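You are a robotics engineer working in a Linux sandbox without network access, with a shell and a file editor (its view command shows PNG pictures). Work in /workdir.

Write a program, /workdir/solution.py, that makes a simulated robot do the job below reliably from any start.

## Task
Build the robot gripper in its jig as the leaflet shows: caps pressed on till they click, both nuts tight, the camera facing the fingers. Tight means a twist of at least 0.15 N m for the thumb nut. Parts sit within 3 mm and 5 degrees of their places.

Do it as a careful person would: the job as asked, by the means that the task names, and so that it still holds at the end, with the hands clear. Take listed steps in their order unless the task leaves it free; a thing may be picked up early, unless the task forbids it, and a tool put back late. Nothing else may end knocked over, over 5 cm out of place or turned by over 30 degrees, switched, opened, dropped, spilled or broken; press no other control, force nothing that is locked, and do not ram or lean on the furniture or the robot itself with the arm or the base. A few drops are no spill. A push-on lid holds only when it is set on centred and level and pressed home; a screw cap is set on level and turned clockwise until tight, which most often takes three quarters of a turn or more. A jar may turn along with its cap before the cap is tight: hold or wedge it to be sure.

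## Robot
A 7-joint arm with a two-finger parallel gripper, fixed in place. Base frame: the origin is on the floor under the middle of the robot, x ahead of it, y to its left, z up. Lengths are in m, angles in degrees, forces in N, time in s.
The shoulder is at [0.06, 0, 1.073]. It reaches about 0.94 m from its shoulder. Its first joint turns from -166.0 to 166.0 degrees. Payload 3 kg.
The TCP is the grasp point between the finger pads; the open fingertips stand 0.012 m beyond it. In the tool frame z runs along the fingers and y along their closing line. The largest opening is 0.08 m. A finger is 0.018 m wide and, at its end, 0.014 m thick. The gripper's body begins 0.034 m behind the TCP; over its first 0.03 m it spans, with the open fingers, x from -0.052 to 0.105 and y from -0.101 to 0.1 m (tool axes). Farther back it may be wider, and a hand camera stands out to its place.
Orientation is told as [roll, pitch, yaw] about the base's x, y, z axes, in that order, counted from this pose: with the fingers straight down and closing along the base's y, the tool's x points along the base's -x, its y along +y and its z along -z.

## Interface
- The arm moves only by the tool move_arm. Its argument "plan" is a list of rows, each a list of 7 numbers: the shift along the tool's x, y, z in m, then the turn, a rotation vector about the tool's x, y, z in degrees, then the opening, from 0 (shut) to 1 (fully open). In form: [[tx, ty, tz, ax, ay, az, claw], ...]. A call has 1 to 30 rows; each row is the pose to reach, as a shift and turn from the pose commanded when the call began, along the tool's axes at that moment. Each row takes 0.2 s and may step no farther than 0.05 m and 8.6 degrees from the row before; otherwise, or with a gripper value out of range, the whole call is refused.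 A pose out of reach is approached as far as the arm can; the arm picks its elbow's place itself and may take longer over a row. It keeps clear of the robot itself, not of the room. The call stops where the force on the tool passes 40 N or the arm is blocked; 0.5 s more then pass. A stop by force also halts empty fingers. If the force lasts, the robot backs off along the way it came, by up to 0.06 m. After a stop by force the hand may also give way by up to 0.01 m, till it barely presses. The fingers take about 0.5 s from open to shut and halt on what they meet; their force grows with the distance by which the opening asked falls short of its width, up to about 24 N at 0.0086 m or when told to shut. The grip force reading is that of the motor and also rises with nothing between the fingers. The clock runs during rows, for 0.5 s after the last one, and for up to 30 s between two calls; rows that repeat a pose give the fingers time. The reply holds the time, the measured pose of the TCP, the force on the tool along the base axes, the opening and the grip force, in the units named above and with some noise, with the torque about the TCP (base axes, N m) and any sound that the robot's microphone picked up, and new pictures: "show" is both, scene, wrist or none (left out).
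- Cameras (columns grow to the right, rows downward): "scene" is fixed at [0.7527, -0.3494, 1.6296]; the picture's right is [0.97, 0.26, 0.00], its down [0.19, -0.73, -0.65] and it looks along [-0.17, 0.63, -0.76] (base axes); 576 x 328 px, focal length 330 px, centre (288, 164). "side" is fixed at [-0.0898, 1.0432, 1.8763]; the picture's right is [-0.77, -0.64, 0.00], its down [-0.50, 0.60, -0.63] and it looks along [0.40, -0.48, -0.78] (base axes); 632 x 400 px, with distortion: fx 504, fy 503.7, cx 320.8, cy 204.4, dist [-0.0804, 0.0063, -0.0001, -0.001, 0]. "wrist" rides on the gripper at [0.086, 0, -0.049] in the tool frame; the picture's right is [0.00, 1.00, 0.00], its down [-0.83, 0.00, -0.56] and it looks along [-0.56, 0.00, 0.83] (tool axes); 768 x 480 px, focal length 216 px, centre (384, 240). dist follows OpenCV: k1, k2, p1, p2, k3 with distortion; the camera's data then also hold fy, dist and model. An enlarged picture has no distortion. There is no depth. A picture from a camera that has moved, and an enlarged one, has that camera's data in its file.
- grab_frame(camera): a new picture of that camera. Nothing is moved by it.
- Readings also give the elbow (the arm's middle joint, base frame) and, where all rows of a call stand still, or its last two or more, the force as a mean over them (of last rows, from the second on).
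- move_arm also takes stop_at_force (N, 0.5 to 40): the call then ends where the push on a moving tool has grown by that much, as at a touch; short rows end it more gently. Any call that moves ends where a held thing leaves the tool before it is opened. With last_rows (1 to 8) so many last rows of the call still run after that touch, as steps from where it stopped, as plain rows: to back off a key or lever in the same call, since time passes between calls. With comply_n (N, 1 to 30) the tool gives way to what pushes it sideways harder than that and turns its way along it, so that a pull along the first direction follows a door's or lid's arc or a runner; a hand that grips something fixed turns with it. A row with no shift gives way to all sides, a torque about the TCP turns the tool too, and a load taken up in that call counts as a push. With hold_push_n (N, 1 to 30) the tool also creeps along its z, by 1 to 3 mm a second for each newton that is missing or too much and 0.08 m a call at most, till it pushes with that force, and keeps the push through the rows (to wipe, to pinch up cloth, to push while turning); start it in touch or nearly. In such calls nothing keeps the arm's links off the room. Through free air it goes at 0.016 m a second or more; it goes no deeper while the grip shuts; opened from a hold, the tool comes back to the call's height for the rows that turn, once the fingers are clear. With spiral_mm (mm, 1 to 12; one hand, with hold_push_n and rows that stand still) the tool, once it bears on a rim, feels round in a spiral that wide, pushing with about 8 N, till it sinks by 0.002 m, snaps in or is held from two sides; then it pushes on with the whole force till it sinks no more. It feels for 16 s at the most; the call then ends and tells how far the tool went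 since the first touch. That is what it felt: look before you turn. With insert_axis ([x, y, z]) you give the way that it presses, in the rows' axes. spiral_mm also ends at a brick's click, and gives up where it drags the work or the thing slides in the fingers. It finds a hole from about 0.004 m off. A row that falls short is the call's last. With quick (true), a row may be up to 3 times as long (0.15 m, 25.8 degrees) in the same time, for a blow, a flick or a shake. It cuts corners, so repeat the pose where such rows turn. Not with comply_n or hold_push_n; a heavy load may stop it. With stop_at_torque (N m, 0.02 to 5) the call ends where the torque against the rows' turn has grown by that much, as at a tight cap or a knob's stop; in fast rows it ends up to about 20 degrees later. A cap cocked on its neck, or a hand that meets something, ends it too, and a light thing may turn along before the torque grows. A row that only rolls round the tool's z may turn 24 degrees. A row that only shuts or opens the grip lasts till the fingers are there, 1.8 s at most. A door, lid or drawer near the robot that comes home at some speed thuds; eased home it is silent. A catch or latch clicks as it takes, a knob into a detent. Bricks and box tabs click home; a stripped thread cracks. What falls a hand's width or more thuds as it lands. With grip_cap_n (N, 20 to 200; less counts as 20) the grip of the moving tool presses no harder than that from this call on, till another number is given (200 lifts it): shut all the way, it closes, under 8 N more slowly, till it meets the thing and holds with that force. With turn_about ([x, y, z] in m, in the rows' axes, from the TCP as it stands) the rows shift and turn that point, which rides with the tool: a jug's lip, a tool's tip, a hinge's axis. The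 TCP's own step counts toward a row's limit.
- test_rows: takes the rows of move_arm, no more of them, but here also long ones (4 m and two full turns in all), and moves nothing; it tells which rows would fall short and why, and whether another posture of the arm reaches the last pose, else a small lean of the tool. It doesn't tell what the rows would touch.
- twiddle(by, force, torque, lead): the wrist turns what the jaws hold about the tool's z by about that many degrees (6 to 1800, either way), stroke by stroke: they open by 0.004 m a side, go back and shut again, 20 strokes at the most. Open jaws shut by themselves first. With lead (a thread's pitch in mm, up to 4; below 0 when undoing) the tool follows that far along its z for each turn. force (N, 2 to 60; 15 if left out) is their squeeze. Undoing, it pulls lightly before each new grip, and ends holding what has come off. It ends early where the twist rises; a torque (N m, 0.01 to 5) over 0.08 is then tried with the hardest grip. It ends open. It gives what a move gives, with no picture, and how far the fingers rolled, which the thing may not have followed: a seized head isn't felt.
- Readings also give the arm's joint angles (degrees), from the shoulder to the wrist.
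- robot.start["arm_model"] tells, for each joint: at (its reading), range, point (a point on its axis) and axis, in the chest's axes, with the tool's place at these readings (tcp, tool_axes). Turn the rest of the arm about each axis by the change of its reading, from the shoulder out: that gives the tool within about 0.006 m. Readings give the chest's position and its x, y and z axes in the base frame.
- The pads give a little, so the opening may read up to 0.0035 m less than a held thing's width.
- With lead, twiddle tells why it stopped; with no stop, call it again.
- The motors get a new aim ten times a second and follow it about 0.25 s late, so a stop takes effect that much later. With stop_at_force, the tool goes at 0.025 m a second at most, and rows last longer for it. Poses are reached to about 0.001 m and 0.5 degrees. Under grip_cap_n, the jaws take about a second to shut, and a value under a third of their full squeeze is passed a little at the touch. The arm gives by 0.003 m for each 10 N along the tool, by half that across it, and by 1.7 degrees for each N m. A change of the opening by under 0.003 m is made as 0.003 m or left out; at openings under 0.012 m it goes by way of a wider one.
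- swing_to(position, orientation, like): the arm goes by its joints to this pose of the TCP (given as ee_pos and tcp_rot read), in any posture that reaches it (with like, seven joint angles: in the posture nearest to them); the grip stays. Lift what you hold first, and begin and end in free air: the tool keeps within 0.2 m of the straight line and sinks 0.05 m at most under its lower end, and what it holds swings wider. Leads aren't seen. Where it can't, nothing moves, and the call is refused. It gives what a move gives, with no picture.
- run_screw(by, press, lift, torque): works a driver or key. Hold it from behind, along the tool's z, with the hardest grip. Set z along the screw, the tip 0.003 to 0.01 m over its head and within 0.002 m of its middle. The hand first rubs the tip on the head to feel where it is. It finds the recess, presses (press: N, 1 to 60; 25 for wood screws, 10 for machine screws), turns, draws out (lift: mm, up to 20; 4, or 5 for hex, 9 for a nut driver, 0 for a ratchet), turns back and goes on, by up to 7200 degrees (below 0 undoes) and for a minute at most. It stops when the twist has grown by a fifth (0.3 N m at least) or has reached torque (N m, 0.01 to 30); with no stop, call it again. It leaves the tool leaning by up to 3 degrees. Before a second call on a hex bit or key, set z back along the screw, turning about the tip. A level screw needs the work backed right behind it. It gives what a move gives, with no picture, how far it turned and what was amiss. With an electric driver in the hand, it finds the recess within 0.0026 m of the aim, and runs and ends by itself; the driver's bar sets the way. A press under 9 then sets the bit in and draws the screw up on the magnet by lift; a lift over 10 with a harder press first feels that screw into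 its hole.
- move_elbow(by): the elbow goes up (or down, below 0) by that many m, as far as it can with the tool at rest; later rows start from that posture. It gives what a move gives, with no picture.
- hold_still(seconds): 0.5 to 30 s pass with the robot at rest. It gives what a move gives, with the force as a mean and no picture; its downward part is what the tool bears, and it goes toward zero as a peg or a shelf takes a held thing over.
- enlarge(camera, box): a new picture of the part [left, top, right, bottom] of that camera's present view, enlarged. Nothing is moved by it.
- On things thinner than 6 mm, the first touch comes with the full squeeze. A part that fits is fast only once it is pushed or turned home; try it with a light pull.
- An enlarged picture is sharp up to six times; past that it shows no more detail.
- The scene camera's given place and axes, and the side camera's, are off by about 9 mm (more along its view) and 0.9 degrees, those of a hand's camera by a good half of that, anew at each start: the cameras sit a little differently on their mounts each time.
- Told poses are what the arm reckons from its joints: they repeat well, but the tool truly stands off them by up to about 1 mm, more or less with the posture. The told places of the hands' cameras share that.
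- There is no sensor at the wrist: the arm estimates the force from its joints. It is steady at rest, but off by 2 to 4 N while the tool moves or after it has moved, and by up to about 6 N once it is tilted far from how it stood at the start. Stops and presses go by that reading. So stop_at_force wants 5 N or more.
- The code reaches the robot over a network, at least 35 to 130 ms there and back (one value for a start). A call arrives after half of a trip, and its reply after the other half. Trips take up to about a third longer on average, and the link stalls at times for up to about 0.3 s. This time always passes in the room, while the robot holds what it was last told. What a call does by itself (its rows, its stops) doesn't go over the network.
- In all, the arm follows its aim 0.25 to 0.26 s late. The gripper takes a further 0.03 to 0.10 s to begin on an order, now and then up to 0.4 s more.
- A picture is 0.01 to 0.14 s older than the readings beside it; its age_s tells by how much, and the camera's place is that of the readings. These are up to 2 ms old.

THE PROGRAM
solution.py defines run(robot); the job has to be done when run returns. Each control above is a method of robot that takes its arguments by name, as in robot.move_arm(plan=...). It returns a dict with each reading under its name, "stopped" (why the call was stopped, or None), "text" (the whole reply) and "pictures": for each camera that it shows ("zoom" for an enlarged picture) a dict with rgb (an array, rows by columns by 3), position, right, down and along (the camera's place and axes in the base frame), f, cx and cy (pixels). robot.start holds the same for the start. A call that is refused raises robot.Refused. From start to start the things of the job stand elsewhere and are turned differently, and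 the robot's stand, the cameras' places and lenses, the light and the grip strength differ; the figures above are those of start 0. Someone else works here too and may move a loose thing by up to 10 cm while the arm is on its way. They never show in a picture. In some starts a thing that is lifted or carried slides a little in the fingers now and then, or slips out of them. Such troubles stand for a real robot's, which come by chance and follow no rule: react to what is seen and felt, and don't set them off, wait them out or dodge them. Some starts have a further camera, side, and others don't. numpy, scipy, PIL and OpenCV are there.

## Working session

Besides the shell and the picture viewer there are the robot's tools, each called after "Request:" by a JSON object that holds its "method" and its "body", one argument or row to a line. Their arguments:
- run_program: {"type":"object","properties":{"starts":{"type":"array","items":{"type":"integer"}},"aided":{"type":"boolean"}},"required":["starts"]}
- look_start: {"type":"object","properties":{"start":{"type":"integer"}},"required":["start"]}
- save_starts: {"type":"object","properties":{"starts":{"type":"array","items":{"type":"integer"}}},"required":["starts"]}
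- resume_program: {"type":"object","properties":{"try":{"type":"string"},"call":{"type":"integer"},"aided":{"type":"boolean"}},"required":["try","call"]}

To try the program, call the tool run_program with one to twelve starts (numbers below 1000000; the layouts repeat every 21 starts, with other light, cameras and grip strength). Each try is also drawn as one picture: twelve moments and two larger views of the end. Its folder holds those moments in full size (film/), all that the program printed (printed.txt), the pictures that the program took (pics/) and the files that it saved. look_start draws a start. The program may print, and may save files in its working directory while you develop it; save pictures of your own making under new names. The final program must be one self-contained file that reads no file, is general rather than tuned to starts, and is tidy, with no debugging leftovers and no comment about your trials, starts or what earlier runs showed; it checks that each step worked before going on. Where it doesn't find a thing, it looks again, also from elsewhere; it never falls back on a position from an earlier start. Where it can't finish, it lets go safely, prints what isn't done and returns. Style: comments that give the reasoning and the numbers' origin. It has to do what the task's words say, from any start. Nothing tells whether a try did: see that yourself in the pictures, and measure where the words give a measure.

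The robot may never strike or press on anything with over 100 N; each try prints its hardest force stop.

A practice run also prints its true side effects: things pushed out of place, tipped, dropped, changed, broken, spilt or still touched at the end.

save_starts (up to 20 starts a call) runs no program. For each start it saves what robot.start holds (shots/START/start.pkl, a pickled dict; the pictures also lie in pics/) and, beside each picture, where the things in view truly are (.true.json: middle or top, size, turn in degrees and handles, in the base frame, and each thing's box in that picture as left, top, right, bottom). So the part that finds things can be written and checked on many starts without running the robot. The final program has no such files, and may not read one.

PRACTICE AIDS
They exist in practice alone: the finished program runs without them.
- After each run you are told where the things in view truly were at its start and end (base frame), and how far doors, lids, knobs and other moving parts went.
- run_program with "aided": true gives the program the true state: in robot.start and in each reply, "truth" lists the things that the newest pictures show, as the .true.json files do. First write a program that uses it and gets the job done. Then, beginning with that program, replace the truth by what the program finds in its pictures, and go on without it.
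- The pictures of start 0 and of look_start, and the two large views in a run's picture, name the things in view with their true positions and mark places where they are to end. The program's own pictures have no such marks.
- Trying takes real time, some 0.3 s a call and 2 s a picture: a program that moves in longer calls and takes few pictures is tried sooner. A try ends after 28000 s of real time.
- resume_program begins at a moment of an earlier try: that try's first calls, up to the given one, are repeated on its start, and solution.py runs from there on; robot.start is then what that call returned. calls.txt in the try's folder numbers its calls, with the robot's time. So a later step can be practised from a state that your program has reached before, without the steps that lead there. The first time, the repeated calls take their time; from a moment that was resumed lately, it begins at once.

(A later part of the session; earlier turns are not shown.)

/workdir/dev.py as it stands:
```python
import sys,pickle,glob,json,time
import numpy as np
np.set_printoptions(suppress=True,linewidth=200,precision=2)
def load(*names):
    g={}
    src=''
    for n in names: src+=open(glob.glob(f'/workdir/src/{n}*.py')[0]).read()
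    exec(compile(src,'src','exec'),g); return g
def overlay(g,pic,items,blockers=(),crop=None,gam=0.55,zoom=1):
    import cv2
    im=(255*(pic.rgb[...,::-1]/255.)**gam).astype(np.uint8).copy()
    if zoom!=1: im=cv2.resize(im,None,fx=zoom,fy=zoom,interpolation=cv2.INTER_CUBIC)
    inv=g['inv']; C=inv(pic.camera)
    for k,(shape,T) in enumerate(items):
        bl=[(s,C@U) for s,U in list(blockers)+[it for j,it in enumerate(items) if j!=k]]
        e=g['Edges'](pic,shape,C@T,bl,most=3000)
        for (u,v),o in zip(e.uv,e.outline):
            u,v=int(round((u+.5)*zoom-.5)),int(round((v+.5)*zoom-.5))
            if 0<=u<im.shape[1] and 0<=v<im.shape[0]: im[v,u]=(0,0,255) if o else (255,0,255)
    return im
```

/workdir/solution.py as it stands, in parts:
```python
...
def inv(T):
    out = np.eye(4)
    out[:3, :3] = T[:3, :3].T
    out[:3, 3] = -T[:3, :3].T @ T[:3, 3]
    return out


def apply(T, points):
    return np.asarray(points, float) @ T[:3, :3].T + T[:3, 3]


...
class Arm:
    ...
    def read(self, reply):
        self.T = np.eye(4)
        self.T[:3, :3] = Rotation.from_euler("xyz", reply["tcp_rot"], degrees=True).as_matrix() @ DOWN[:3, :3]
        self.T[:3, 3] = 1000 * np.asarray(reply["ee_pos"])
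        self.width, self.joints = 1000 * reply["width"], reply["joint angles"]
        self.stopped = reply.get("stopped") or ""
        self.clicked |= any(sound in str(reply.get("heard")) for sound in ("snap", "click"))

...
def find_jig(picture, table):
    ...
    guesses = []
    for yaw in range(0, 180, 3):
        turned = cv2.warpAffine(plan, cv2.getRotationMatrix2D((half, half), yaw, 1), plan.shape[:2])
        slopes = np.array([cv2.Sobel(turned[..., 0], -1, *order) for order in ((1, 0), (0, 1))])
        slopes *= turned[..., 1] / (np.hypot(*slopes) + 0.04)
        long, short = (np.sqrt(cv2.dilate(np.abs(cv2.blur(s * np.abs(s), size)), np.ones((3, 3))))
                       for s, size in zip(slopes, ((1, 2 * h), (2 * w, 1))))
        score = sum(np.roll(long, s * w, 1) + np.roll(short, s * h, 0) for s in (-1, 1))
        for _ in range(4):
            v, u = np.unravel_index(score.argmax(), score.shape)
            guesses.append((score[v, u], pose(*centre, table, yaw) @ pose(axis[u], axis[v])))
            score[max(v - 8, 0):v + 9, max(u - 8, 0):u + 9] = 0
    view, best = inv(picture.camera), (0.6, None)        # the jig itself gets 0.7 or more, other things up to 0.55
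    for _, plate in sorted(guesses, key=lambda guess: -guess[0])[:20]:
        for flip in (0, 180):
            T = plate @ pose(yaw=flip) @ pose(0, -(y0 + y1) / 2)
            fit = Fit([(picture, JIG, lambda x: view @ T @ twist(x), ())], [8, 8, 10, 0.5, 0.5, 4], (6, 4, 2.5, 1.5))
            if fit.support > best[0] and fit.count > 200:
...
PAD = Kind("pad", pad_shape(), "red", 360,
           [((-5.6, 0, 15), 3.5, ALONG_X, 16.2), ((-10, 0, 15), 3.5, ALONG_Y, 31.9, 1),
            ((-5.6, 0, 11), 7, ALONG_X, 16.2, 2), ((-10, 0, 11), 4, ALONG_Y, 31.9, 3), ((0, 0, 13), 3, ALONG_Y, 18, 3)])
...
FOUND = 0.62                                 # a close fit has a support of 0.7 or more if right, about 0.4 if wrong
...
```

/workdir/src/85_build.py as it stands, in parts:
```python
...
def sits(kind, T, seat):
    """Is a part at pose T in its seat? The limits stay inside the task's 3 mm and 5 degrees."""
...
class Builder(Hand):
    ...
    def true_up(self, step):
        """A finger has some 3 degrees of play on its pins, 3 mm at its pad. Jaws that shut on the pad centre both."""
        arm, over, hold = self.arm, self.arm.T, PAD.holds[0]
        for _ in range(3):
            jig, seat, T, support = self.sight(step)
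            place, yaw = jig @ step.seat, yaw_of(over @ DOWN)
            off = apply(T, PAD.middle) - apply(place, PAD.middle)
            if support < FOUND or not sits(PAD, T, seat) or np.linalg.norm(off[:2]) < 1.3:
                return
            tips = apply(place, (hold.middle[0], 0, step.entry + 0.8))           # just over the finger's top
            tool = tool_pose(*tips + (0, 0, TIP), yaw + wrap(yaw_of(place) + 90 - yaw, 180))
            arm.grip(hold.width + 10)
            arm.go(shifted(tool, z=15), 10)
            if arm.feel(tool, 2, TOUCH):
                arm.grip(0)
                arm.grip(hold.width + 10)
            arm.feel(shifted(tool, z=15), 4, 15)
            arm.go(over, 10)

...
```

```bash
cd /workdir && grep -n "    def pick" -A75 src/80_job.py
```

```text
63:    def pick(self, part):
64-        """True once the part is in the jaws. It is looked at from above, and again when they stand round it."""
65-        arm, bench, kind, spot = self.arm, self.bench, part.kind, middle_of(part)
66-        grasp = self.choose(part)
67-        if not grasp:
68-            self.drag(part)
69-            return False
70-        bench.travel(part.T @ grasp.tool @ pose(z=-75), grasp.opening)
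71-        part = bench.confirm(part)
72-        for _ in range(3):
73-            grasp = part and self.choose(part)
74-            if not grasp:
75-                break
76-            target, corners = part.T @ grasp.tool, apply(part.T, kind.shape.corners)
77-            back = part.T[:3, :3] @ grasp.back * (corners[:, 2].max() - target[2, 3] + TIP + 5)
78-            if not bench.travel(shifted(target, *back), grasp.opening):
79-                return False
80-            arm.feel(target, 3, TOUCH)
81-            part = bench.refit(part, arm.look(np.r_[corners, around(target[:3, 3], 16)]), [part.T])
82-            if part and self.close_on(part, grasp):
83-                return True
84-        if not part and bench.lacks(kind):
85-            bench.search(kind, spot)
86-        return False
87-
88-    def close_on(self, part, grasp):
89-        """Shuts the jaws if they stand within 2 mm and 2.5 degrees of the grasp. True if they then hold its width."""
90-        arm, seen = self.arm, inv(self.arm.T) @ part.T
91-        off = apply(seen, grasp.hold.middle) - apply(inv(grasp.tool), grasp.hold.middle)
92-        if np.abs(off).max() > 2 or (seen @ grasp.tool)[1, 1] < math.cos(math.radians(2.5)):
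93-            return False
94-        arm.grip(0)
95-        if abs(arm.width - grasp.hold.width + 0.5) > 3:
96-            arm.grip(grasp.opening)
97-            return False
98-        self.bench.forget(part)
99-        self.kind, self.grasp, self.held = part.kind, grasp, shifted(inv(grasp.tool), off[0], 0, off[2])
100-        return True
101-
102-    def still_held(self):
103-        if self.arm.width < self.grasp.hold.width - 6 or "left the tool" in self.arm.stopped:
104-            raise Lost
105-
106-    def recover(self):
107-        """Looks for a part that has slipped out: it lies near where the hand has stopped."""
108-        arm, kind, spot = self.arm, self.kind, apply(self.arm.T @ self.held, self.kind.middle)
109-        self.kind = None
110-        arm.go(shifted(arm.T, z=80), 10)
111-        self.bench.search(kind, spot)
112-
113-    def carry(self, T):
114-        """Takes the held part to the pose T. False if the arm didn't get there."""
115-        arm, goal = self.arm, T @ inv(self.held)
116-        arrived = self.bench.travel(goal, load=apply(self.held, self.kind.body))
117-        self.still_held()
118-        if arrived and arm.T[2, 3] > goal[2, 3] + 2:
119-            arm.feel(goal, 4, TOUCH)
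120-            self.still_held()
121-        return arrived
122-
123-    def look_at_held(self, *more):
124-        """Finds the part's pose in the jaws anew, for it may have slid or tipped. The picture, if it shows the part."""
125-        kind, view = self.kind, inv(self.arm.mount)
126-        picture = self.arm.look(np.concatenate([apply(self.arm.T @ self.held, kind.shape.corners), *more]))
127-        pivot = apply(self.held, self.grasp.hold.middle)
128-        sights = [(picture, kind.shape, lambda x: view @ about(pivot, twist(x)) @ self.held, picture.blockers([]))]
129-        fit = Fit(sights, [0.5, 0.3, 0.4, 0.7, 1.0, 1.5 * bool(kind.period)])
130-        starts = [fit.x]
131-        if fit.support < 0.8:
132-            starts += [(x, 0, z, 0, tip, 0) for x in (-4, 0, 4) for z in (0, 3, 6, 9) for tip in range(-24, 25, 6)]
133-        slid = max((Fit(sights, [4, 0.4, 5, 1.5, 15, 2 * bool(kind.period)], start=start) for start in starts),
134-                   key=lambda fit: fit.merit)
135-        if slid.merit > 1.06 * fit.merit or np.abs(fit.x[[0, 2, 4]] / (0.8, 0.8, 1.5)).max() > 1:
136-            fit = slid
137-        if fit.support < 0.5:
138-            return None
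```

```bash
cd /workdir && python - <<'EOF'
p='src/85_build.py'; s=open(p).read()
s=s.replace('''            off = apply(T, PAD.middle) - apply(place, PAD.middle)
            if support < FOUND or not sits(PAD, T, seat) or np.linalg.norm(off[:2]) < 1.3:
''','''            across = (apply(inv(place) @ T, PAD.middle) - PAD.middle)[0]
            if support < FOUND or not sits(PAD, T, seat) or abs(across) < 1.3:   # 0.5 mm is the pad's own play
''').replace('''        for _ in range(3):
            jig, seat, T, support''','''        for _ in range(4):
            jig, seat, T, support''')
open(p,'w').write(s)
EOF
./build.sh; sed -n '/    def centre/,/    def upright_over/p' solution.py; sed -n '/    def sight/,/    def withdraw/p' solution.py; awk 'length>120' solution.py | wc -l; python -m pyflakes solution.py 2>&1 | head; md5sum solution.py; wc -l solution.py; cp -r src src_041; cp solution.py solution_041.txt
```

```text
2181 solution.py
    def centre(self, place):
        """Draws a finger to its place by the pad that is now in it, and lifts the jaws, lest they drag it off again."""
        off = place[:3, 3] - (self.arm.T @ self.held)[:3, 3]
        self.arm.feel(shifted(self.arm.T, *off[:2], 1.5), 1, 8)

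    def true_up(self, step):
        """A finger has some 3 degrees of play on its pins, 3 mm at its pad. Jaws that shut on the pad centre both."""
        arm, over, hold = self.arm, self.arm.T, PAD.holds[0]
        for _ in range(4):
            jig, seat, T, support = self.sight(step)
            place, yaw = jig @ step.seat, yaw_of(over @ DOWN)
            across = (apply(inv(place) @ T, PAD.middle) - PAD.middle)[0]
            if support < FOUND or not sits(PAD, T, seat) or abs(across) < 1.3:   # 0.5 mm is the pad's own play
                return
            tips = apply(place, (hold.middle[0], 0, step.entry + 0.8))           # just over the finger's top
            tool = tool_pose(*tips + (0, 0, TIP), yaw + wrap(yaw_of(place) + 90 - yaw, 180))
            arm.grip(hold.width + 10)
            arm.go(shifted(tool, z=15), 10)
            if arm.feel(tool, 2, TOUCH):
                arm.grip(0)
                arm.grip(hold.width + 10)
            arm.feel(shifted(tool, z=15), 4, 15)
            arm.go(over, 10)

    def upright_over(self, seat, height):
    def sight(self, step):
        """Looks at a step's place: the jig and the seat as seen, the part's best pose there and its support."""
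        bench, kind = self.bench, step.kind
        nominal = bench.jig @ step.seat
        picture = self.arm.look(np.r_[apply(nominal, kind.shape.corners), around(apply(nominal, kind.middle), 40)])
        seen = bench.measure(picture, [(kind.shape, nominal)])
        seat = seat_among(step, seen)
        view, middle, blockers = inv(picture.camera), apply(seat, kind.middle), picture.blockers(bench.things())
        sights = [(picture, kind.shape, lambda x: view @ about(middle, twist(x)) @ seat, blockers)]
        fit = max((Fit(sights, [1, 1, 4, 2, 2, 3 * bool(kind.period)], start=[0, 0, z, 0, 0, 0])
                   for z in range(0, 13, 3)), key=lambda fit: fit.count)
        return seen[None], seat, about(middle, twist(fit.x)) @ seat, fit.support

    def check(self, step):
        """Looks whether a part sits in its seat. If it doesn't, it is noted where it lies, as a loose part."""
        bench, kind = self.bench, step.kind
        _, seat, T, support = self.sight(step)
        if support > FOUND and sits(kind, T, seat):
            return True
        middle = apply(seat, kind.middle)
        part = bench.inspect(kind, middle, [seat, T])
        if part and sits(kind, part.T, seat):
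            bench.forget(part)
            return True
        if not part and support > 0.45 and sits(kind, T, seat):          # faint, but where it was felt to go home
            return True
        if not part:
            bench.search(kind, middle)
        return False

    def withdraw(self):
0
python3.13: No module named pyflakes
2cf1afb1ecf0958c5b2784b2977095e3  solution.py
2181 solution.py
```

Request:
{"method": "run_program", "body": {
  "starts": [39,40,41,72,73,74,75,76,77,78]
}}

```text
start 39: the program ran to its end; ended at 1139 s after 408 calls; force stops 0; side effects: none; picture: runs/041_start39/film.png
truly, at the start (base frame, m): gripper frame middle [0.268, 0.585, 0.764], turned -40.0 degrees; servo middle [0.201, 0.433, 0.76], turned -24.0 degrees; pinion middle [0.022, 0.649, 0.744], turned -49.0 degrees; gear link middle [0.077, 0.748, 0.748], turned 22.0 degrees; guide link middle [0.208, 0.844, 0.748], turned -138.0 degrees; finger middle [0.219, 0.713, 0.743], turned -1.0 degrees; finger pad middle [0.4, 0.19, 0.745], turned 70.0 degrees; gear link middle [0.452, 0.257, 0.748], turned -169.0 degrees; guide link middle [0.308, 0.298, 0.748], turned 125.0 degrees; finger middle [0.477, 0.612, 0.743], turned 75.0 degrees; finger pad middle [0.746, 0.228, 0.745], turned -130.0 degrees; cover middle [0.626, 0.223, 0.745], turned 156.0 degrees; wrist camera middle [0.172, 0.622, 0.753], turned -72.0 degrees; pin cap middle [0.549, 0.29, 0.741], turned 55.0 degrees; pin cap middle [0.645, 0.101, 0.741], turned -116.0 degrees; pin cap middle [0.55, 0.4, 0.741], turned -79.0 degrees
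truly, at the end (base frame, m): gripper frame middle [0.394, 0.407, 0.796], turned -45.0 degrees; servo middle [0.391, 0.394, 0.774], turned -45.0 degrees; pinion middle [0.398, 0.387, 0.798], turned -135.0 degrees; gear link middle [0.396, 0.454, 0.802], turned 85.0 degrees; guide link middle [0.426, 0.479, 0.802], turned 85.0 degrees; finger middle [0.439, 0.513, 0.807], turned -45.0 degrees; finger pad middle [0.513, 0.491, 0.812], turned -45.0 degrees; gear link middle [0.441, 0.41, 0.802], turned 5.0 degrees; guide link middle [0.465, 0.44, 0.802], turned 5.0 degrees; finger middle [0.499, 0.453, 0.807], turned -45.0 degrees; finger pad middle [0.478, 0.527, 0.812], turned 135.0 degrees; cover middle [0.408, 0.422, 0.819], turned -46.0 degrees; wrist camera middle [0.422, 0.435, 0.835], turned -46.0 degrees; pin cap middle [0.493, 0.442, 0.815], turned 69.0 degrees; pin cap middle [0.429, 0.506, 0.815], turned -81.0 degrees; pin cap middle [0.474, 0.413, 0.815], turned -154.0 degrees
The gripper is built.

start 40: the program ran to its end; ended at 1248 s after 451 calls; force stops 0; side effects: none; picture: runs/041_start40/film.png
truly, at the start (base frame, m): gripper frame middle [0.294, 0.708, 0.764], turned -57.0 degrees; servo middle [0.291, 0.333, 0.76], turned 169.0 degrees; pinion middle [0.216, 0.627, 0.744], turned 47.0 degrees; gear link middle [0.054, 0.661, 0.748], turned -66.0 degrees; guide link middle [0.401, 0.542, 0.748], turned 5.0 degrees; finger middle [0.442, 0.638, 0.743], turned -110.0 degrees; finger pad middle [0.551, 0.263, 0.745], turned 23.0 degrees; gear link middle [0.52, 0.143, 0.748], turned 164.0 degrees; guide link middle [0.828, 0.183, 0.748], turned 28.0 degrees; finger middle [0.388, 0.207, 0.743], turned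 -9.0 degrees; finger pad middle [0.725, -0.004, 0.745], turned -173.0 degrees; cover middle [0.628, 0.208, 0.745], turned -138.0 degrees; wrist camera middle [0.087, 0.514, 0.753], turned -1.0 degrees; pin cap middle [0.614, 0.389, 0.741], turned 8.0 degrees; pin cap middle [0.765, 0.216, 0.741], turned -66.0 degrees; pin cap middle [0.626, 0.076, 0.741], turned 91.0 degrees
truly, at the end (base frame, m): gripper frame middle [0.429, 0.372, 0.796], turned -45.0 degrees; servo middle [0.427, 0.358, 0.774], turned -45.0 degrees; pinion middle [0.434, 0.351, 0.798], turned -45.0 degrees; gear link middle [0.431, 0.419, 0.802], turned 85.0 degrees; guide link middle [0.501, 0.405, 0.802], turned 6.0 degrees; finger middle [0.475, 0.478, 0.807], turned -44.0 degrees; finger pad middle [0.549, 0.456, 0.812], turned -46.0 degrees; gear link middle [0.476, 0.374, 0.802], turned 6.0 degrees; guide link middle [0.462, 0.444, 0.802], turned 85.0 degrees; finger middle [0.535, 0.417, 0.807], turned -46.0 degrees; finger pad middle [0.513, 0.492, 0.812], turned 136.0 degrees; cover middle [0.444, 0.386, 0.819], turned -45.0 degrees; wrist camera middle [0.457, 0.399, 0.835], turned -45.0 degrees; pin cap middle [0.528, 0.407, 0.815], turned -46.0 degrees; pin cap middle [0.434, 0.453, 0.815], turned -31.0 degrees; pin cap middle [0.464, 0.471, 0.815], turned 126.0 degrees
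The gripper is built.

start 41: the program ran to its end; ended at 1267 s after 474 calls; force stops 0; side effects: none; picture: runs/041_start41/film.png
truly, at the start (base frame, m): gripper frame middle [0.199, 0.619, 0.764], turned -132.0 degrees; servo middle [0.336, 0.792, 0.76], turned 15.0 degrees; pinion middle [0.176, 0.742, 0.744], turned 50.0 degrees; gear link middle [0.361, 0.644, 0.748], turned -51.0 degrees; guide link middle [0.221, 0.769, 0.748], turned -70.0 degrees; finger middle [0.067, 0.799, 0.743], turned -36.0 degrees; finger pad middle [0.716, 0.253, 0.745], turned 112.0 degrees; gear link middle [0.655, 0.102, 0.748], turned -26.0 degrees; guide link middle [0.527, 0.167, 0.748], turned -6.0 degrees; finger middle [0.725, 0.35, 0.743], turned 42.0 degrees; finger pad middle [0.617, 0.534, 0.745], turned -41.0 degrees; cover middle [0.472, 0.329, 0.745], turned -60.0 degrees; wrist camera middle [0.124, 0.554, 0.753], turned 110.0 degrees; pin cap middle [0.51, 0.244, 0.741], turned -32.0 degrees; pin cap middle [0.567, 0.246, 0.741], turned -136.0 degrees; pin cap middle [0.616, 0.376, 0.741], turned -99.0 degrees
truly, at the end (base frame, m): gripper frame middle [0.394, 0.478, 0.796], turned -45.0 degrees; servo middle [0.392, 0.464, 0.774], turned -45.0 degrees; pinion middle [0.399, 0.457, 0.798], turned -45.0 degrees; gear link middle [0.396, 0.525, 0.802], turned 85.0 degrees; guide link middle [0.465, 0.511, 0.802], turned 6.0 degrees; finger middle [0.439, 0.584, 0.807], turned -44.0 degrees; finger pad middle [0.478, 0.598, 0.812], turned 136.0 degrees; gear link middle [0.441, 0.48, 0.802], turned 6.0 degrees; guide link middle [0.426, 0.55, 0.802], turned 85.0 degrees; finger middle [0.499, 0.524, 0.807], turned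 -45.0 degrees; finger pad middle [0.513, 0.562, 0.812], turned -45.0 degrees; cover middle [0.408, 0.492, 0.819], turned -45.0 degrees; wrist camera middle [0.422, 0.505, 0.835], turned -45.0 degrees; pin cap middle [0.493, 0.514, 0.815], turned -17.0 degrees; pin cap middle [0.399, 0.559, 0.815], turned -111.0 degrees; pin cap middle [0.474, 0.484, 0.815], turned -84.0 degrees
The gripper is built.

start 72: the program ran to its end; ended at 1290 s after 471 calls; force stops 0; side effects: none; picture: runs/041_start72/film.png
truly, at the start (base frame, m): gripper frame middle [0.365, 0.305, 0.764], turned -23.0 degrees; servo middle [0.461, 0.471, 0.76], turned 118.0 degrees; pinion middle [0.297, 0.546, 0.744], turned -138.0 degrees; gear link middle [0.243, 0.373, 0.748], turned -77.0 degrees; guide link middle [0.276, 0.64, 0.748], turned 59.0 degrees; finger middle [0.073, 0.455, 0.743], turned -72.0 degrees; finger pad middle [0.748, -0.185, 0.745], turned -73.0 degrees; gear link middle [0.517, -0.001, 0.748], turned -2.0 degrees; guide link middle [0.599, -0.106, 0.748], turned 111.0 degrees; finger middle [0.723, 0.132, 0.743], turned 99.0 degrees; finger pad middle [0.881, -0.072, 0.745], turned -155.0 degrees; cover middle [0.76, -0.037, 0.745], turned 139.0 degrees; wrist camera middle [0.48, 0.542, 0.753], turned 163.0 degrees; pin cap middle [0.699, 0.271, 0.741], turned 166.0 degrees; pin cap middle [0.828, -0.202, 0.741], turned 161.0 degrees; pin cap middle [0.862, 0.047, 0.741], turned 105.0 degrees
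truly, at the end (base frame, m): gripper frame middle [0.499, 0.16, 0.796], turned -45.0 degrees; servo middle [0.497, 0.146, 0.774], turned -44.0 degrees; pinion middle [0.505, 0.139, 0.798], turned 136.0 degrees; gear link middle [0.502, 0.207, 0.802], turned 85.0 degrees; guide link middle [0.532, 0.232, 0.802], turned 84.0 degrees; finger middle [0.545, 0.266, 0.807], turned -45.0 degrees; finger pad middle [0.584, 0.279, 0.812], turned 135.0 degrees; gear link middle [0.546, 0.162, 0.802], turned 5.0 degrees; guide link middle [0.571, 0.193, 0.802], turned 5.0 degrees; finger middle [0.605, 0.205, 0.807], turned -45.0 degrees; finger pad middle [0.619, 0.244, 0.812], turned -45.0 degrees; cover middle [0.514, 0.175, 0.819], turned -45.0 degrees; wrist camera middle [0.527, 0.188, 0.835], turned -45.0 degrees; pin cap middle [0.58, 0.165, 0.815], turned 161.0 degrees; pin cap middle [0.535, 0.259, 0.815], turned -154.0 degrees; pin cap middle [0.598, 0.195, 0.815], turned 110.0 degrees
The gripper is built.

start 73: the program ran to its end; ended at 1166 s after 413 calls; force stops 0; side effects: none; picture: runs/041_start73/film.png
truly, at the start (base frame, m): gripper frame middle [0.358, 0.593, 0.764], turned 156.0 degrees; servo middle [0.301, 0.413, 0.76], turned 35.0 degrees; pinion middle [0.226, 0.663, 0.744], turned -97.0 degrees; gear link middle [0.24, 0.782, 0.748], turned 163.0 degrees; guide link middle [0.216, 0.504, 0.748], turned 2.0 degrees; finger middle [0.02, 0.733, 0.743], turned 178.0 degrees; finger pad middle [0.45, 0.23, 0.745], turned -130.0 degrees; gear link middle [0.411, 0.301, 0.748], turned -28.0 degrees; guide link middle [0.775, 0.306, 0.748], turned -108.0 degrees; finger middle [0.631, 0.376, 0.743], turned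 171.0 degrees; finger pad middle [0.663, 0.47, 0.745], turned -29.0 degrees; cover middle [0.699, 0.042, 0.745], turned -97.0 degrees; wrist camera middle [0.314, 0.735, 0.753], turned 125.0 degrees; pin cap middle [0.57, 0.242, 0.741], turned 160.0 degrees; pin cap middle [0.512, 0.383, 0.741], turned 94.0 degrees; pin cap middle [0.552, 0.205, 0.741], turned -176.0 degrees
truly, at the end (base frame, m): gripper frame middle [0.429, 0.443, 0.796], turned -45.0 degrees; servo middle [0.427, 0.429, 0.774], turned -45.0 degrees; pinion middle [0.434, 0.422, 0.798], turned 137.0 degrees; gear link middle [0.431, 0.49, 0.802], turned 85.0 degrees; guide link middle [0.5, 0.476, 0.802], turned 5.0 degrees; finger middle [0.474, 0.549, 0.807], turned -44.0 degrees; finger pad middle [0.512, 0.563, 0.812], turned 136.0 degrees; gear link middle [0.476, 0.445, 0.802], turned 5.0 degrees; guide link middle [0.461, 0.515, 0.802], turned 85.0 degrees; finger middle [0.535, 0.489, 0.807], turned -46.0 degrees; finger pad middle [0.549, 0.527, 0.812], turned -46.0 degrees; cover middle [0.443, 0.457, 0.819], turned -45.0 degrees; wrist camera middle [0.456, 0.471, 0.835], turned -45.0 degrees; pin cap middle [0.528, 0.478, 0.815], turned 175.0 degrees; pin cap middle [0.509, 0.449, 0.815], turned 29.0 degrees; pin cap middle [0.434, 0.523, 0.815], turned -142.0 degrees
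The gripper is built.

start 74: the program ran to its end; ended at 1384 s after 497 calls; force stops 1, the hardest at 40 N; side effects: none; picture: runs/041_start74/film.png
truly, at the start (base frame, m): gripper frame middle [0.343, 0.561, 0.764], turned -32.0 degrees; servo middle [0.27, 0.447, 0.76], turned -99.0 degrees; pinion middle [0.377, 0.713, 0.744], turned -78.0 degrees; gear link middle [0.319, 0.777, 0.748], turned 162.0 degrees; guide link middle [0.494, 0.621, 0.748], turned -176.0 degrees; finger middle [0.149, 0.771, 0.743], turned -95.0 degrees; finger pad middle [0.81, 0.315, 0.745], turned 71.0 degrees; gear link middle [0.613, 0.212, 0.748], turned -146.0 degrees; guide link middle [0.659, 0.459, 0.748], turned -122.0 degrees; finger middle [0.86, 0.121, 0.743], turned -53.0 degrees; finger pad middle [0.722, 0.131, 0.745], turned -179.0 degrees; cover middle [0.71, 0.361, 0.745], turned 58.0 degrees; wrist camera middle [0.098, 0.623, 0.753], turned 96.0 degrees; pin cap middle [0.785, 0.211, 0.741], turned -154.0 degrees; pin cap middle [0.536, 0.175, 0.741], turned 28.0 degrees; pin cap middle [0.826, 0.188, 0.741], turned 117.0 degrees
truly, at the end (base frame, m): gripper frame middle [0.464, 0.407, 0.796], turned -45.0 degrees; servo middle [0.462, 0.394, 0.774], turned -44.0 degrees; pinion middle [0.469, 0.387, 0.798], turned -134.0 degrees; gear link middle [0.467, 0.454, 0.802], turned 85.0 degrees; guide link middle [0.497, 0.479, 0.802], turned 85.0 degrees; finger middle [0.51, 0.513, 0.807], turned -44.0 degrees; finger pad middle [0.584, 0.491, 0.812], turned -45.0 degrees; gear link middle [0.511, 0.41, 0.802], turned 6.0 degrees; guide link middle [0.536, 0.44, 0.802], turned 5.0 degrees; finger middle [0.57, 0.453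, 0.807], turned -45.0 degrees; finger pad middle [0.549, 0.527, 0.812], turned 136.0 degrees; cover middle [0.479, 0.422, 0.819], turned -45.0 degrees; wrist camera middle [0.492, 0.435, 0.835], turned -45.0 degrees; pin cap middle [0.563, 0.443, 0.815], turned -130.0 degrees; pin cap middle [0.545, 0.413, 0.815], turned 53.0 degrees; pin cap middle [0.5, 0.506, 0.815], turned 148.0 degrees
The gripper is built.

start 75: the program ran to its end; ended at 1338 s after 456 calls; force stops 0; side effects: none; picture: runs/041_start75/film.png
truly, at the start (base frame, m): gripper frame middle [0.326, 0.679, 0.764], turned 45.0 degrees; servo middle [0.218, 0.568, 0.76], turned 175.0 degrees; pinion middle [0.37, 0.421, 0.744], turned 122.0 degrees; gear link middle [0.19, 0.797, 0.748], turned 71.0 degrees; guide link middle [0.38, 0.535, 0.748], turned 54.0 degrees; finger middle [0.506, 0.681, 0.743], turned -99.0 degrees; finger pad middle [0.646, 0.393, 0.745], turned -100.0 degrees; gear link middle [0.601, 0.213, 0.748], turned -59.0 degrees; guide link middle [0.416, 0.343, 0.748], turned 126.0 degrees; finger middle [0.7, 0.448, 0.743], turned -113.0 degrees; finger pad middle [0.519, 0.257, 0.745], turned -169.0 degrees; cover middle [0.775, 0.223, 0.745], turned 141.0 degrees; wrist camera middle [0.379, 0.747, 0.753], turned -115.0 degrees; pin cap middle [0.631, 0.599, 0.741], turned 34.0 degrees; pin cap middle [0.651, 0.335, 0.741], turned -84.0 degrees; pin cap middle [0.456, 0.29, 0.741], turned 59.0 degrees
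truly, at the end (base frame, m): gripper frame middle [0.5, 0.443, 0.796], turned -45.0 degrees; servo middle [0.497, 0.428, 0.774], turned -45.0 degrees; pinion middle [0.504, 0.421, 0.798], turned 45.0 degrees; gear link middle [0.502, 0.489, 0.802], turned 85.0 degrees; guide link middle [0.571, 0.475, 0.802], turned 6.0 degrees; finger middle [0.545, 0.548, 0.807], turned -44.0 degrees; finger pad middle [0.619, 0.527, 0.812], turned -45.0 degrees; gear link middle [0.547, 0.445, 0.802], turned 6.0 degrees; guide link middle [0.533, 0.514, 0.802], turned 85.0 degrees; finger middle [0.605, 0.489, 0.807], turned -45.0 degrees; finger pad middle [0.584, 0.563, 0.812], turned 136.0 degrees; cover middle [0.515, 0.457, 0.819], turned -45.0 degrees; wrist camera middle [0.528, 0.47, 0.835], turned -45.0 degrees; pin cap middle [0.599, 0.478, 0.815], turned -80.0 degrees; pin cap middle [0.58, 0.448, 0.815], turned -69.0 degrees; pin cap middle [0.505, 0.523, 0.815], turned 65.0 degrees
The gripper is built.

start 76: the program ran to its end; ended at 1381 s after 491 calls; force stops 0; side effects: none; picture: runs/041_start76/film.png
truly, at the start (base frame, m): gripper frame middle [0.314, 0.548, 0.764], turned 162.0 degrees; servo middle [0.187, 0.628, 0.76], turned 144.0 degrees; pinion middle [0.296, 0.801, 0.744], turned -59.0 degrees; gear link middle [0.118, 0.601, 0.748], turned -76.0 degrees; guide link middle [0.536, 0.652, 0.748], turned 109.0 degrees; finger middle [0.209, 0.822, 0.743], turned -45.0 degrees; finger pad middle [0.656, 0.125, 0.745], turned 9.0 degrees; gear link middle [0.629, 0.391, 0.748], turned 119.0 degrees; guide link middle [0.505, 0.312, 0.748], turned 122.0 degrees; finger middle [0.385, 0.312, 0.743], turned 46.0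 degrees; finger pad middle [0.71, 0.266, 0.745], turned 61.0 degrees; cover middle [0.769, 0.179, 0.745], turned -117.0 degrees; wrist camera middle [0.017, 0.702, 0.753], turned -132.0 degrees; pin cap middle [0.66, 0.449, 0.741], turned 162.0 degrees; pin cap middle [0.538, 0.211, 0.741], turned 4.0 degrees; pin cap middle [0.562, 0.18, 0.741], turned -24.0 degrees
truly, at the end (base frame, m): gripper frame middle [0.429, 0.443, 0.796], turned -45.0 degrees; servo middle [0.427, 0.429, 0.774], turned -44.0 degrees; pinion middle [0.434, 0.422, 0.798], turned 136.0 degrees; gear link middle [0.431, 0.49, 0.802], turned 85.0 degrees; guide link middle [0.461, 0.515, 0.802], turned 85.0 degrees; finger middle [0.474, 0.548, 0.807], turned -46.0 degrees; finger pad middle [0.513, 0.561, 0.812], turned 134.0 degrees; gear link middle [0.476, 0.445, 0.802], turned 5.0 degrees; guide link middle [0.5, 0.476, 0.802], turned 5.0 degrees; finger middle [0.535, 0.489, 0.807], turned -46.0 degrees; finger pad middle [0.549, 0.527, 0.812], turned -46.0 degrees; cover middle [0.443, 0.457, 0.819], turned -45.0 degrees; wrist camera middle [0.456, 0.47, 0.835], turned -45.0 degrees; pin cap middle [0.509, 0.449, 0.815], turned 177.0 degrees; pin cap middle [0.434, 0.524, 0.815], turned 10.0 degrees; pin cap middle [0.464, 0.542, 0.815], turned 2.0 degrees
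The gripper is built.

start 77: the program ran to its end; ended at 1097 s after 384 calls; force stops 0; side effects: none; picture: runs/041_start77/film.png
truly, at the start (base frame, m): gripper frame middle [0.236, 0.43, 0.764], turned -55.0 degrees; servo middle [0.268, 0.613, 0.76], turned -76.0 degrees; pinion middle [0.201, 0.556, 0.744], turned -17.0 degrees; gear link middle [0.284, 0.765, 0.748], turned 120.0 degrees; guide link middle [0.494, 0.559, 0.748], turned 154.0 degrees; finger middle [0.355, 0.654, 0.743], turned -92.0 degrees; finger pad middle [0.717, -0.097, 0.745], turned 165.0 degrees; gear link middle [0.568, 0.242, 0.748], turned 116.0 degrees; guide link middle [0.332, 0.326, 0.748], turned 133.0 degrees; finger middle [0.406, 0.483, 0.743], turned -17.0 degrees; finger pad middle [0.554, 0.064, 0.745], turned 155.0 degrees; cover middle [0.685, 0.134, 0.745], turned -25.0 degrees; wrist camera middle [0.333, 0.531, 0.753], turned 106.0 degrees; pin cap middle [0.817, -0.006, 0.741], turned 165.0 degrees; pin cap middle [0.675, 0.324, 0.741], turned -176.0 degrees; pin cap middle [0.721, 0.278, 0.741], turned -1.0 degrees
truly, at the end (base frame, m): gripper frame middle [0.464, 0.337, 0.796], turned -45.0 degrees; servo middle [0.462, 0.323, 0.774], turned -44.0 degrees; pinion middle [0.469, 0.316, 0.798], turned -134.0 degrees; gear link middle [0.467, 0.383, 0.802], turned 84.0 degrees; guide link middle [0.497, 0.408, 0.802], turned 85.0 degrees; finger middle [0.51, 0.442, 0.807], turned -44.0 degrees; finger pad middle [0.548, 0.456, 0.812], turned 136.0 degrees; gear link middle [0.511, 0.339, 0.802], turned 5.0 degrees; guide link middle [0.536, 0.369, 0.802], turned 5.0 degrees; finger middle [0.57, 0.381, 0.807], turned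 -45.0 degrees; finger pad middle [0.583, 0.42, 0.812], turned -45.0 degrees; cover middle [0.479, 0.351, 0.819], turned -45.0 degrees; wrist camera middle [0.492, 0.364, 0.835], turned -45.0 degrees; pin cap middle [0.499, 0.436, 0.815], turned -150.0 degrees; pin cap middle [0.545, 0.342, 0.815], turned 148.0 degrees; pin cap middle [0.563, 0.371, 0.815], turned 13.0 degrees
The gripper is built.

start 78: the program ran to its end; ended at 1287 s after 460 calls; force stops 0; side effects: none; picture: runs/041_start78/film.png
truly, at the start (base frame, m): gripper frame middle [0.351, 0.522, 0.764], turned -25.0 degrees; servo middle [0.238, 0.642, 0.76], turned -4.0 degrees; pinion middle [0.155, 0.673, 0.744], turned 171.0 degrees; gear link middle [0.269, 0.442, 0.748], turned 133.0 degrees; guide link middle [0.392, 0.331, 0.748], turned -30.0 degrees; finger middle [0.342, 0.742, 0.743], turned -51.0 degrees; finger pad middle [0.831, 0.293, 0.745], turned 59.0 degrees; gear link middle [0.538, 0.237, 0.748], turned -24.0 degrees; guide link middle [0.458, 0.264, 0.748], turned -142.0 degrees; finger middle [0.705, 0.444, 0.743], turned 54.0 degrees; finger pad middle [0.798, 0.109, 0.745], turned 110.0 degrees; cover middle [0.657, 0.172, 0.745], turned -140.0 degrees; wrist camera middle [0.056, 0.634, 0.753], turned 137.0 degrees; pin cap middle [0.63, 0.404, 0.741], turned -46.0 degrees; pin cap middle [0.682, 0.379, 0.741], turned 91.0 degrees; pin cap middle [0.752, 0.151, 0.741], turned 39.0 degrees
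truly, at the end (base frame, m): gripper frame middle [0.464, 0.408, 0.796], turned -45.0 degrees; servo middle [0.462, 0.394, 0.774], turned -45.0 degrees; pinion middle [0.469, 0.386, 0.798], turned 135.0 degrees; gear link middle [0.467, 0.454, 0.802], turned 85.0 degrees; guide link middle [0.536, 0.44, 0.802], turned 5.0 degrees; finger middle [0.51, 0.513, 0.807], turned -45.0 degrees; finger pad middle [0.584, 0.491, 0.812], turned -45.0 degrees; gear link middle [0.511, 0.41, 0.802], turned 5.0 degrees; guide link middle [0.497, 0.479, 0.802], turned 85.0 degrees; finger middle [0.57, 0.453, 0.807], turned -45.0 degrees; finger pad middle [0.549, 0.527, 0.812], turned 135.0 degrees; cover middle [0.478, 0.422, 0.819], turned -45.0 degrees; wrist camera middle [0.492, 0.435, 0.835], turned -45.0 degrees; pin cap middle [0.545, 0.413, 0.815], turned -111.0 degrees; pin cap middle [0.563, 0.443, 0.815], turned 107.0 degrees; pin cap middle [0.47, 0.488, 0.815], turned 84.0 degrees
The gripper is built.
```

```bash
cd /workdir && cat > t46.py <<'EOF'
"""true end poses of run 041 in the frame's axes"""
import numpy as np
R={
39:"394 407 796 -45;391 394 774 -45;398 387 798 -135;396 454 802 85;426 479 802 85;439 513 807 -45;513 491 812 -45;441 410 802 5;465 440 802 5;499 453 807 -45;478 527 812 135;408 422 819 -46;422 435 835 -46;493 442 815 69;429 506 815 -81;474 413 815 -154",
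40:"429 372 796 -45;427 358 774 -45;434 351 798 -45;431 419 802 85;501 405 802 6;475 478 807 -44;549 456 812 -46;476 374 802 6;462 444 802 85;535 417 807 -46;513 492 812 136;444 386 819 -45;457 399 835 -45;528 407 815 0;434 453 815 0;464 471 815 0",
41:"394 478 796 -45;392 464 774 -45;399 457 798 -45;396 525 802 85;465 511 802 6;439 584 807 -44;478 598 812 136;441 480 802 6;426 550 802 85;499 524 807 -45;513 562 812 -45;408 492 819 -45;422 505 835 -45;493 514 815 0;399 559 815 0;474 484 815 0",
72:"499 160 796 -45;497 146 774 -44;505 139 798 136;502 207 802 85;532 232 802 84;545 266 807 -45;584 279 812 135;546 162 802 5;571 193 802 5;605 205 807 -45;619 244 812 -45;514 175 819 -45;527 188 835 -45;580 165 815 0;535 259 815 0;598 195 815 0",
73:"429 443 796 -45;427 429 774 -45;434 422 798 137;431 490 802 85;500 476 802 5;474 549 807 -44;512 563 812 136;476 445 802 5;461 515 802 85;535 489 807 -46;549 527 812 -46;443 457 819 -45;456 471 835 -45;528 478 815 0;509 449 815 0;434 523 815 0",
74:"464 407 796 -45;462 394 774 -44;469 387 798 -134;467 454 802 85;497 479 802 85;510 513 807 -44;584 491 812 -45;511 410 802 6;536 440 802 5;570 453 807 -45;549 527 812 136;479 422 819 -45;492 435 835 -45;563 443 815 0;545 413 815 0;500 506 815 0",
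75:"500 443 796 -45;497 428 774 -45;504 421 798 45;502 489 802 85;571 475 802 6;545 548 807 -44;619 527 812 -45;547 445 802 6;533 514 802 85;605 489 807 -45;584 563 812 136;515 457 819 -45;528 470 835 -45;599 478 815 0;580 448 815 0;505 523 815 0",
76:"429 443 796 -45;427 429 774 -44;434 422 798 136;431 490 802 85;461 515 802 85;474 548 807 -46;513 561 812 134;476 445 802 5;500 476 802 5;535 489 807 -46;549 527 812 -46;443 457 819 -45;456 470 835 -45;509 449 815 0;434 524 815 0;464 542 815 0",
77:"464 337 796 -45;462 323 774 -44;469 316 798 -134;467 383 802 84;497 408 802 85;510 442 807 -44;548 456 812 136;511 339 802 5;536 369 802 5;570 381 807 -45;583 420 812 -45;479 351 819 -45;492 364 835 -45;499 436 815 0;545 342 815 0;563 371 815 0",
78:"464 408 796 -45;462 394 774 -45;469 386 798 135;467 454 802 85;536 440 802 5;510 513 807 -45;584 491 812 -45;511 410 802 5;497 479 802 85;570 453 807 -45;549 527 812 135;478 422 819 -45;492 435 835 -45;545 413 815 0;563 443 815 0;470 488 815 0"}
from dev import *
g=load('00','10','20','30','40','50','55','57')
seats=[]
for s in g['STEPS']:
    c=s.kind.shape.corners; seats.append((s,g['apply'](s.seat,(c.min(0)+c.max(0))/2)))
for k,v in R.items():
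    P=np.array([r.split() for r in v.split(';')],float); J=g['pose'](*P[0,:2],735,P[0,3])@g['pose'](0,-seats[0][1][1])
    out=[]
    for p in P:
        q=g['apply'](g['inv'](J),p[:3]); s,m=min(seats,key=lambda sm:np.linalg.norm(sm[1]-q))
        out.append((np.linalg.norm(m-q),abs(g['wrap'](p[3]-P[0,3]-g['yaw_of'](s.seat),s.kind.period or 1)),s.name))
    a=max(out); b=max(out,key=lambda o:o[1]); print(k,'worst %.1f mm (%s), %.0f deg'%(a[0],a[2],b[1]), 'pads',[round(float(o[0]),1) for o in out if 'pad' in o[2]], len({o[2] for o in out}))
EOF
python t46.py; head -5 runs/041_start74/calls.txt | cut -c1-250; for d in runs/041_*; do echo "== $d"; grep -i "left the tool\|passed its limit\|thud\|crack\|blocked" $d/calls.txt | cut -c1-200; echo "clicks $(grep -ci click $d/calls.txt) torque $(grep -c 'torque asked' $d/calls.txt)"; done
```

```text
39 worst 1.7 mm (cap of the right gear link), 1 deg pads [1.4, 1.6] 16
40 worst 1.6 mm (right pad), 1 deg pads [1.6, 1.6] 16
41 worst 1.8 mm (cap of the right guide link), 1 deg pads [1.6, 1.4] 16
72 worst 1.8 mm (cap of the left guide link), 1 deg pads [1.4, 1.6] 16
73 worst 2.1 mm (left pad), 2 deg pads [2.1, 1.6] 16
74 worst 1.8 mm (cap of the left guide link), 1 deg pads [1.6, 1.6] 16
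75 worst 1.6 mm (left pad), 1 deg pads [1.4, 1.6] 16
76 worst 1.8 mm (left pad), 1 deg pads [1.8, 1.6] 16
77 worst 2.0 mm (right pad), 1 deg pads [1.4, 2.0] 16
78 worst 2.1 mm (right pad), 0 deg pads [2.1, 1.4] 16
1 1.2 s move_arm
2 3.8 s move_arm
3 5.0 s move_arm
4 5.1 s enlarge
5 24.3 s move_arm
== runs/041_start39
clicks 0 torque 0
== runs/041_start40
clicks 0 torque 0
== runs/041_start41
clicks 0 torque 0
== runs/041_start72
clicks 0 torque 0
== runs/041_start73
clicks 0 torque 0
== runs/041_start74
clicks 0 torque 0
== runs/041_start75
clicks 0 torque 0
== runs/041_start76
clicks 0 torque 0
== runs/041_start77
clicks 0 torque 0
== runs/041_start78
clicks 0 torque 0
```

```bash
cd /workdir && ls runs/041_start74/film runs/041_start74/pics | head -40; awk '{$1="";$2="";$3=""; print}' runs/041_start74/calls.txt | cut -c1-120 | sort | uniq -c | sort -rn | head -20; ls -t *.py v/* | head -20
```

```text
runs/041_start74/film:
00_0s.png
01_51s.png
02_93s.png
03_134s.png
04_198s.png
05_286s.png
06_405s.png
07_560s.png
08_768s.png
09_900s.png
10_1123s.png
11_1384s.png

runs/041_start74/pics:
000_scene.json
000_scene.png
000_side.json
000_side.png
000_wrist.json
000_wrist.png
004_zoom.json
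004_zoom.png
008_zoom.json
008_zoom.png
013_zoom.json
013_zoom.png
015_zoom.json
015_zoom.png
018_zoom.json
018_zoom.png
020_zoom.json
020_zoom.png
026_zoom.json
026_zoom.png
029_zoom.json
029_zoom.png
032_zoom.json
032_zoom.png
033_zoom.json
    358    move_arm
    127    enlarge
      8    twiddle
      4    swing_to
t46.py
solution.py
t45.py
t44.py
v/a.png
v/t21_a.txt
v/t21_b.txt
v/t21_new.txt
t43.py
t42.py
t41.py
t40.py
t39.py
t38.py
devwrap.py
t37.py
v/t21a.txt
v/t21b.txt
t21.py
t36.py
```

```bash
cd /workdir && cat > t47.py <<'EOF'
"""montage of the last zoom (the check of the camera) of each try"""
import glob,cv2,numpy as np
ims=[]
for d in sorted(glob.glob('runs/041_*')):
    f=sorted(glob.glob(d+'/pics/*_zoom.png'))[-1]; im=cv2.imread(f); im=(255*(im/255.)**0.7).astype(np.uint8)
    im=cv2.resize(im,(480,300)); cv2.putText(im,d[-2:],(5,20),0,0.7,(0,255,255),2); ims.append(im)
ims+=[0*ims[0]]*2
cv2.imwrite('v/ends.png',np.vstack([np.hstack(ims[i:i+3]) for i in range(0,12,3)]))
EOF
python t47.py; for d in runs/041_*; do echo $d $(grep -c twiddle $d/calls.txt) $(grep twiddle $d/calls.txt | awk '{printf "%s@%s ",$1,$2}'); done
```

```text
runs/041_start39 8 359@772.6 360@835.2 361@871.1 362@882.4 384@987.6 385@1049.4 386@1085.7 387@1097.5
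runs/041_start40 8 390@859.0 391@921.1 392@955.3 393@968.5 427@1094.7 428@1156.8 429@1191.4 430@1203.2
runs/041_start41 8 425@897.3 426@959.5 427@995.7 428@1007.2 450@1113.7 451@1175.1 452@1211.3 453@1222.8
runs/041_start72 8 404@877.8 405@939.7 406@973.5 407@984.7 429@1091.0 430@1153.4 431@1187.6 432@1198.9
runs/041_start73 8 356@783.8 357@845.6 358@879.5 359@892.2 388@1010.7 389@1071.6 390@1107.5 391@1118.8
runs/041_start74 8 441@1002.1 442@1063.9 443@1098.6 444@1111.1 473@1227.2 474@1288.4 475@1324.1 476@1336.0
runs/041_start75 8 386@856.0 387@918.3 388@953.6 389@995.5 418@1114.4 419@1175.8 420@1211.0 421@1264.8
runs/041_start76 8 426@971.2 427@1032.5 428@1067.2 429@1078.8 467@1224.1 468@1286.6 469@1320.9 470@1332.8
runs/041_start77 8 334@728.2 335@790.0 336@824.5 337@837.0 359@943.6 360@1005.6 361@1039.6 362@1052.4
runs/041_start78 8 393@869.6 394@933.0 395@969.3 396@980.6 435@1127.6 436@1189.5 437@1225.5 438@1238.8
```

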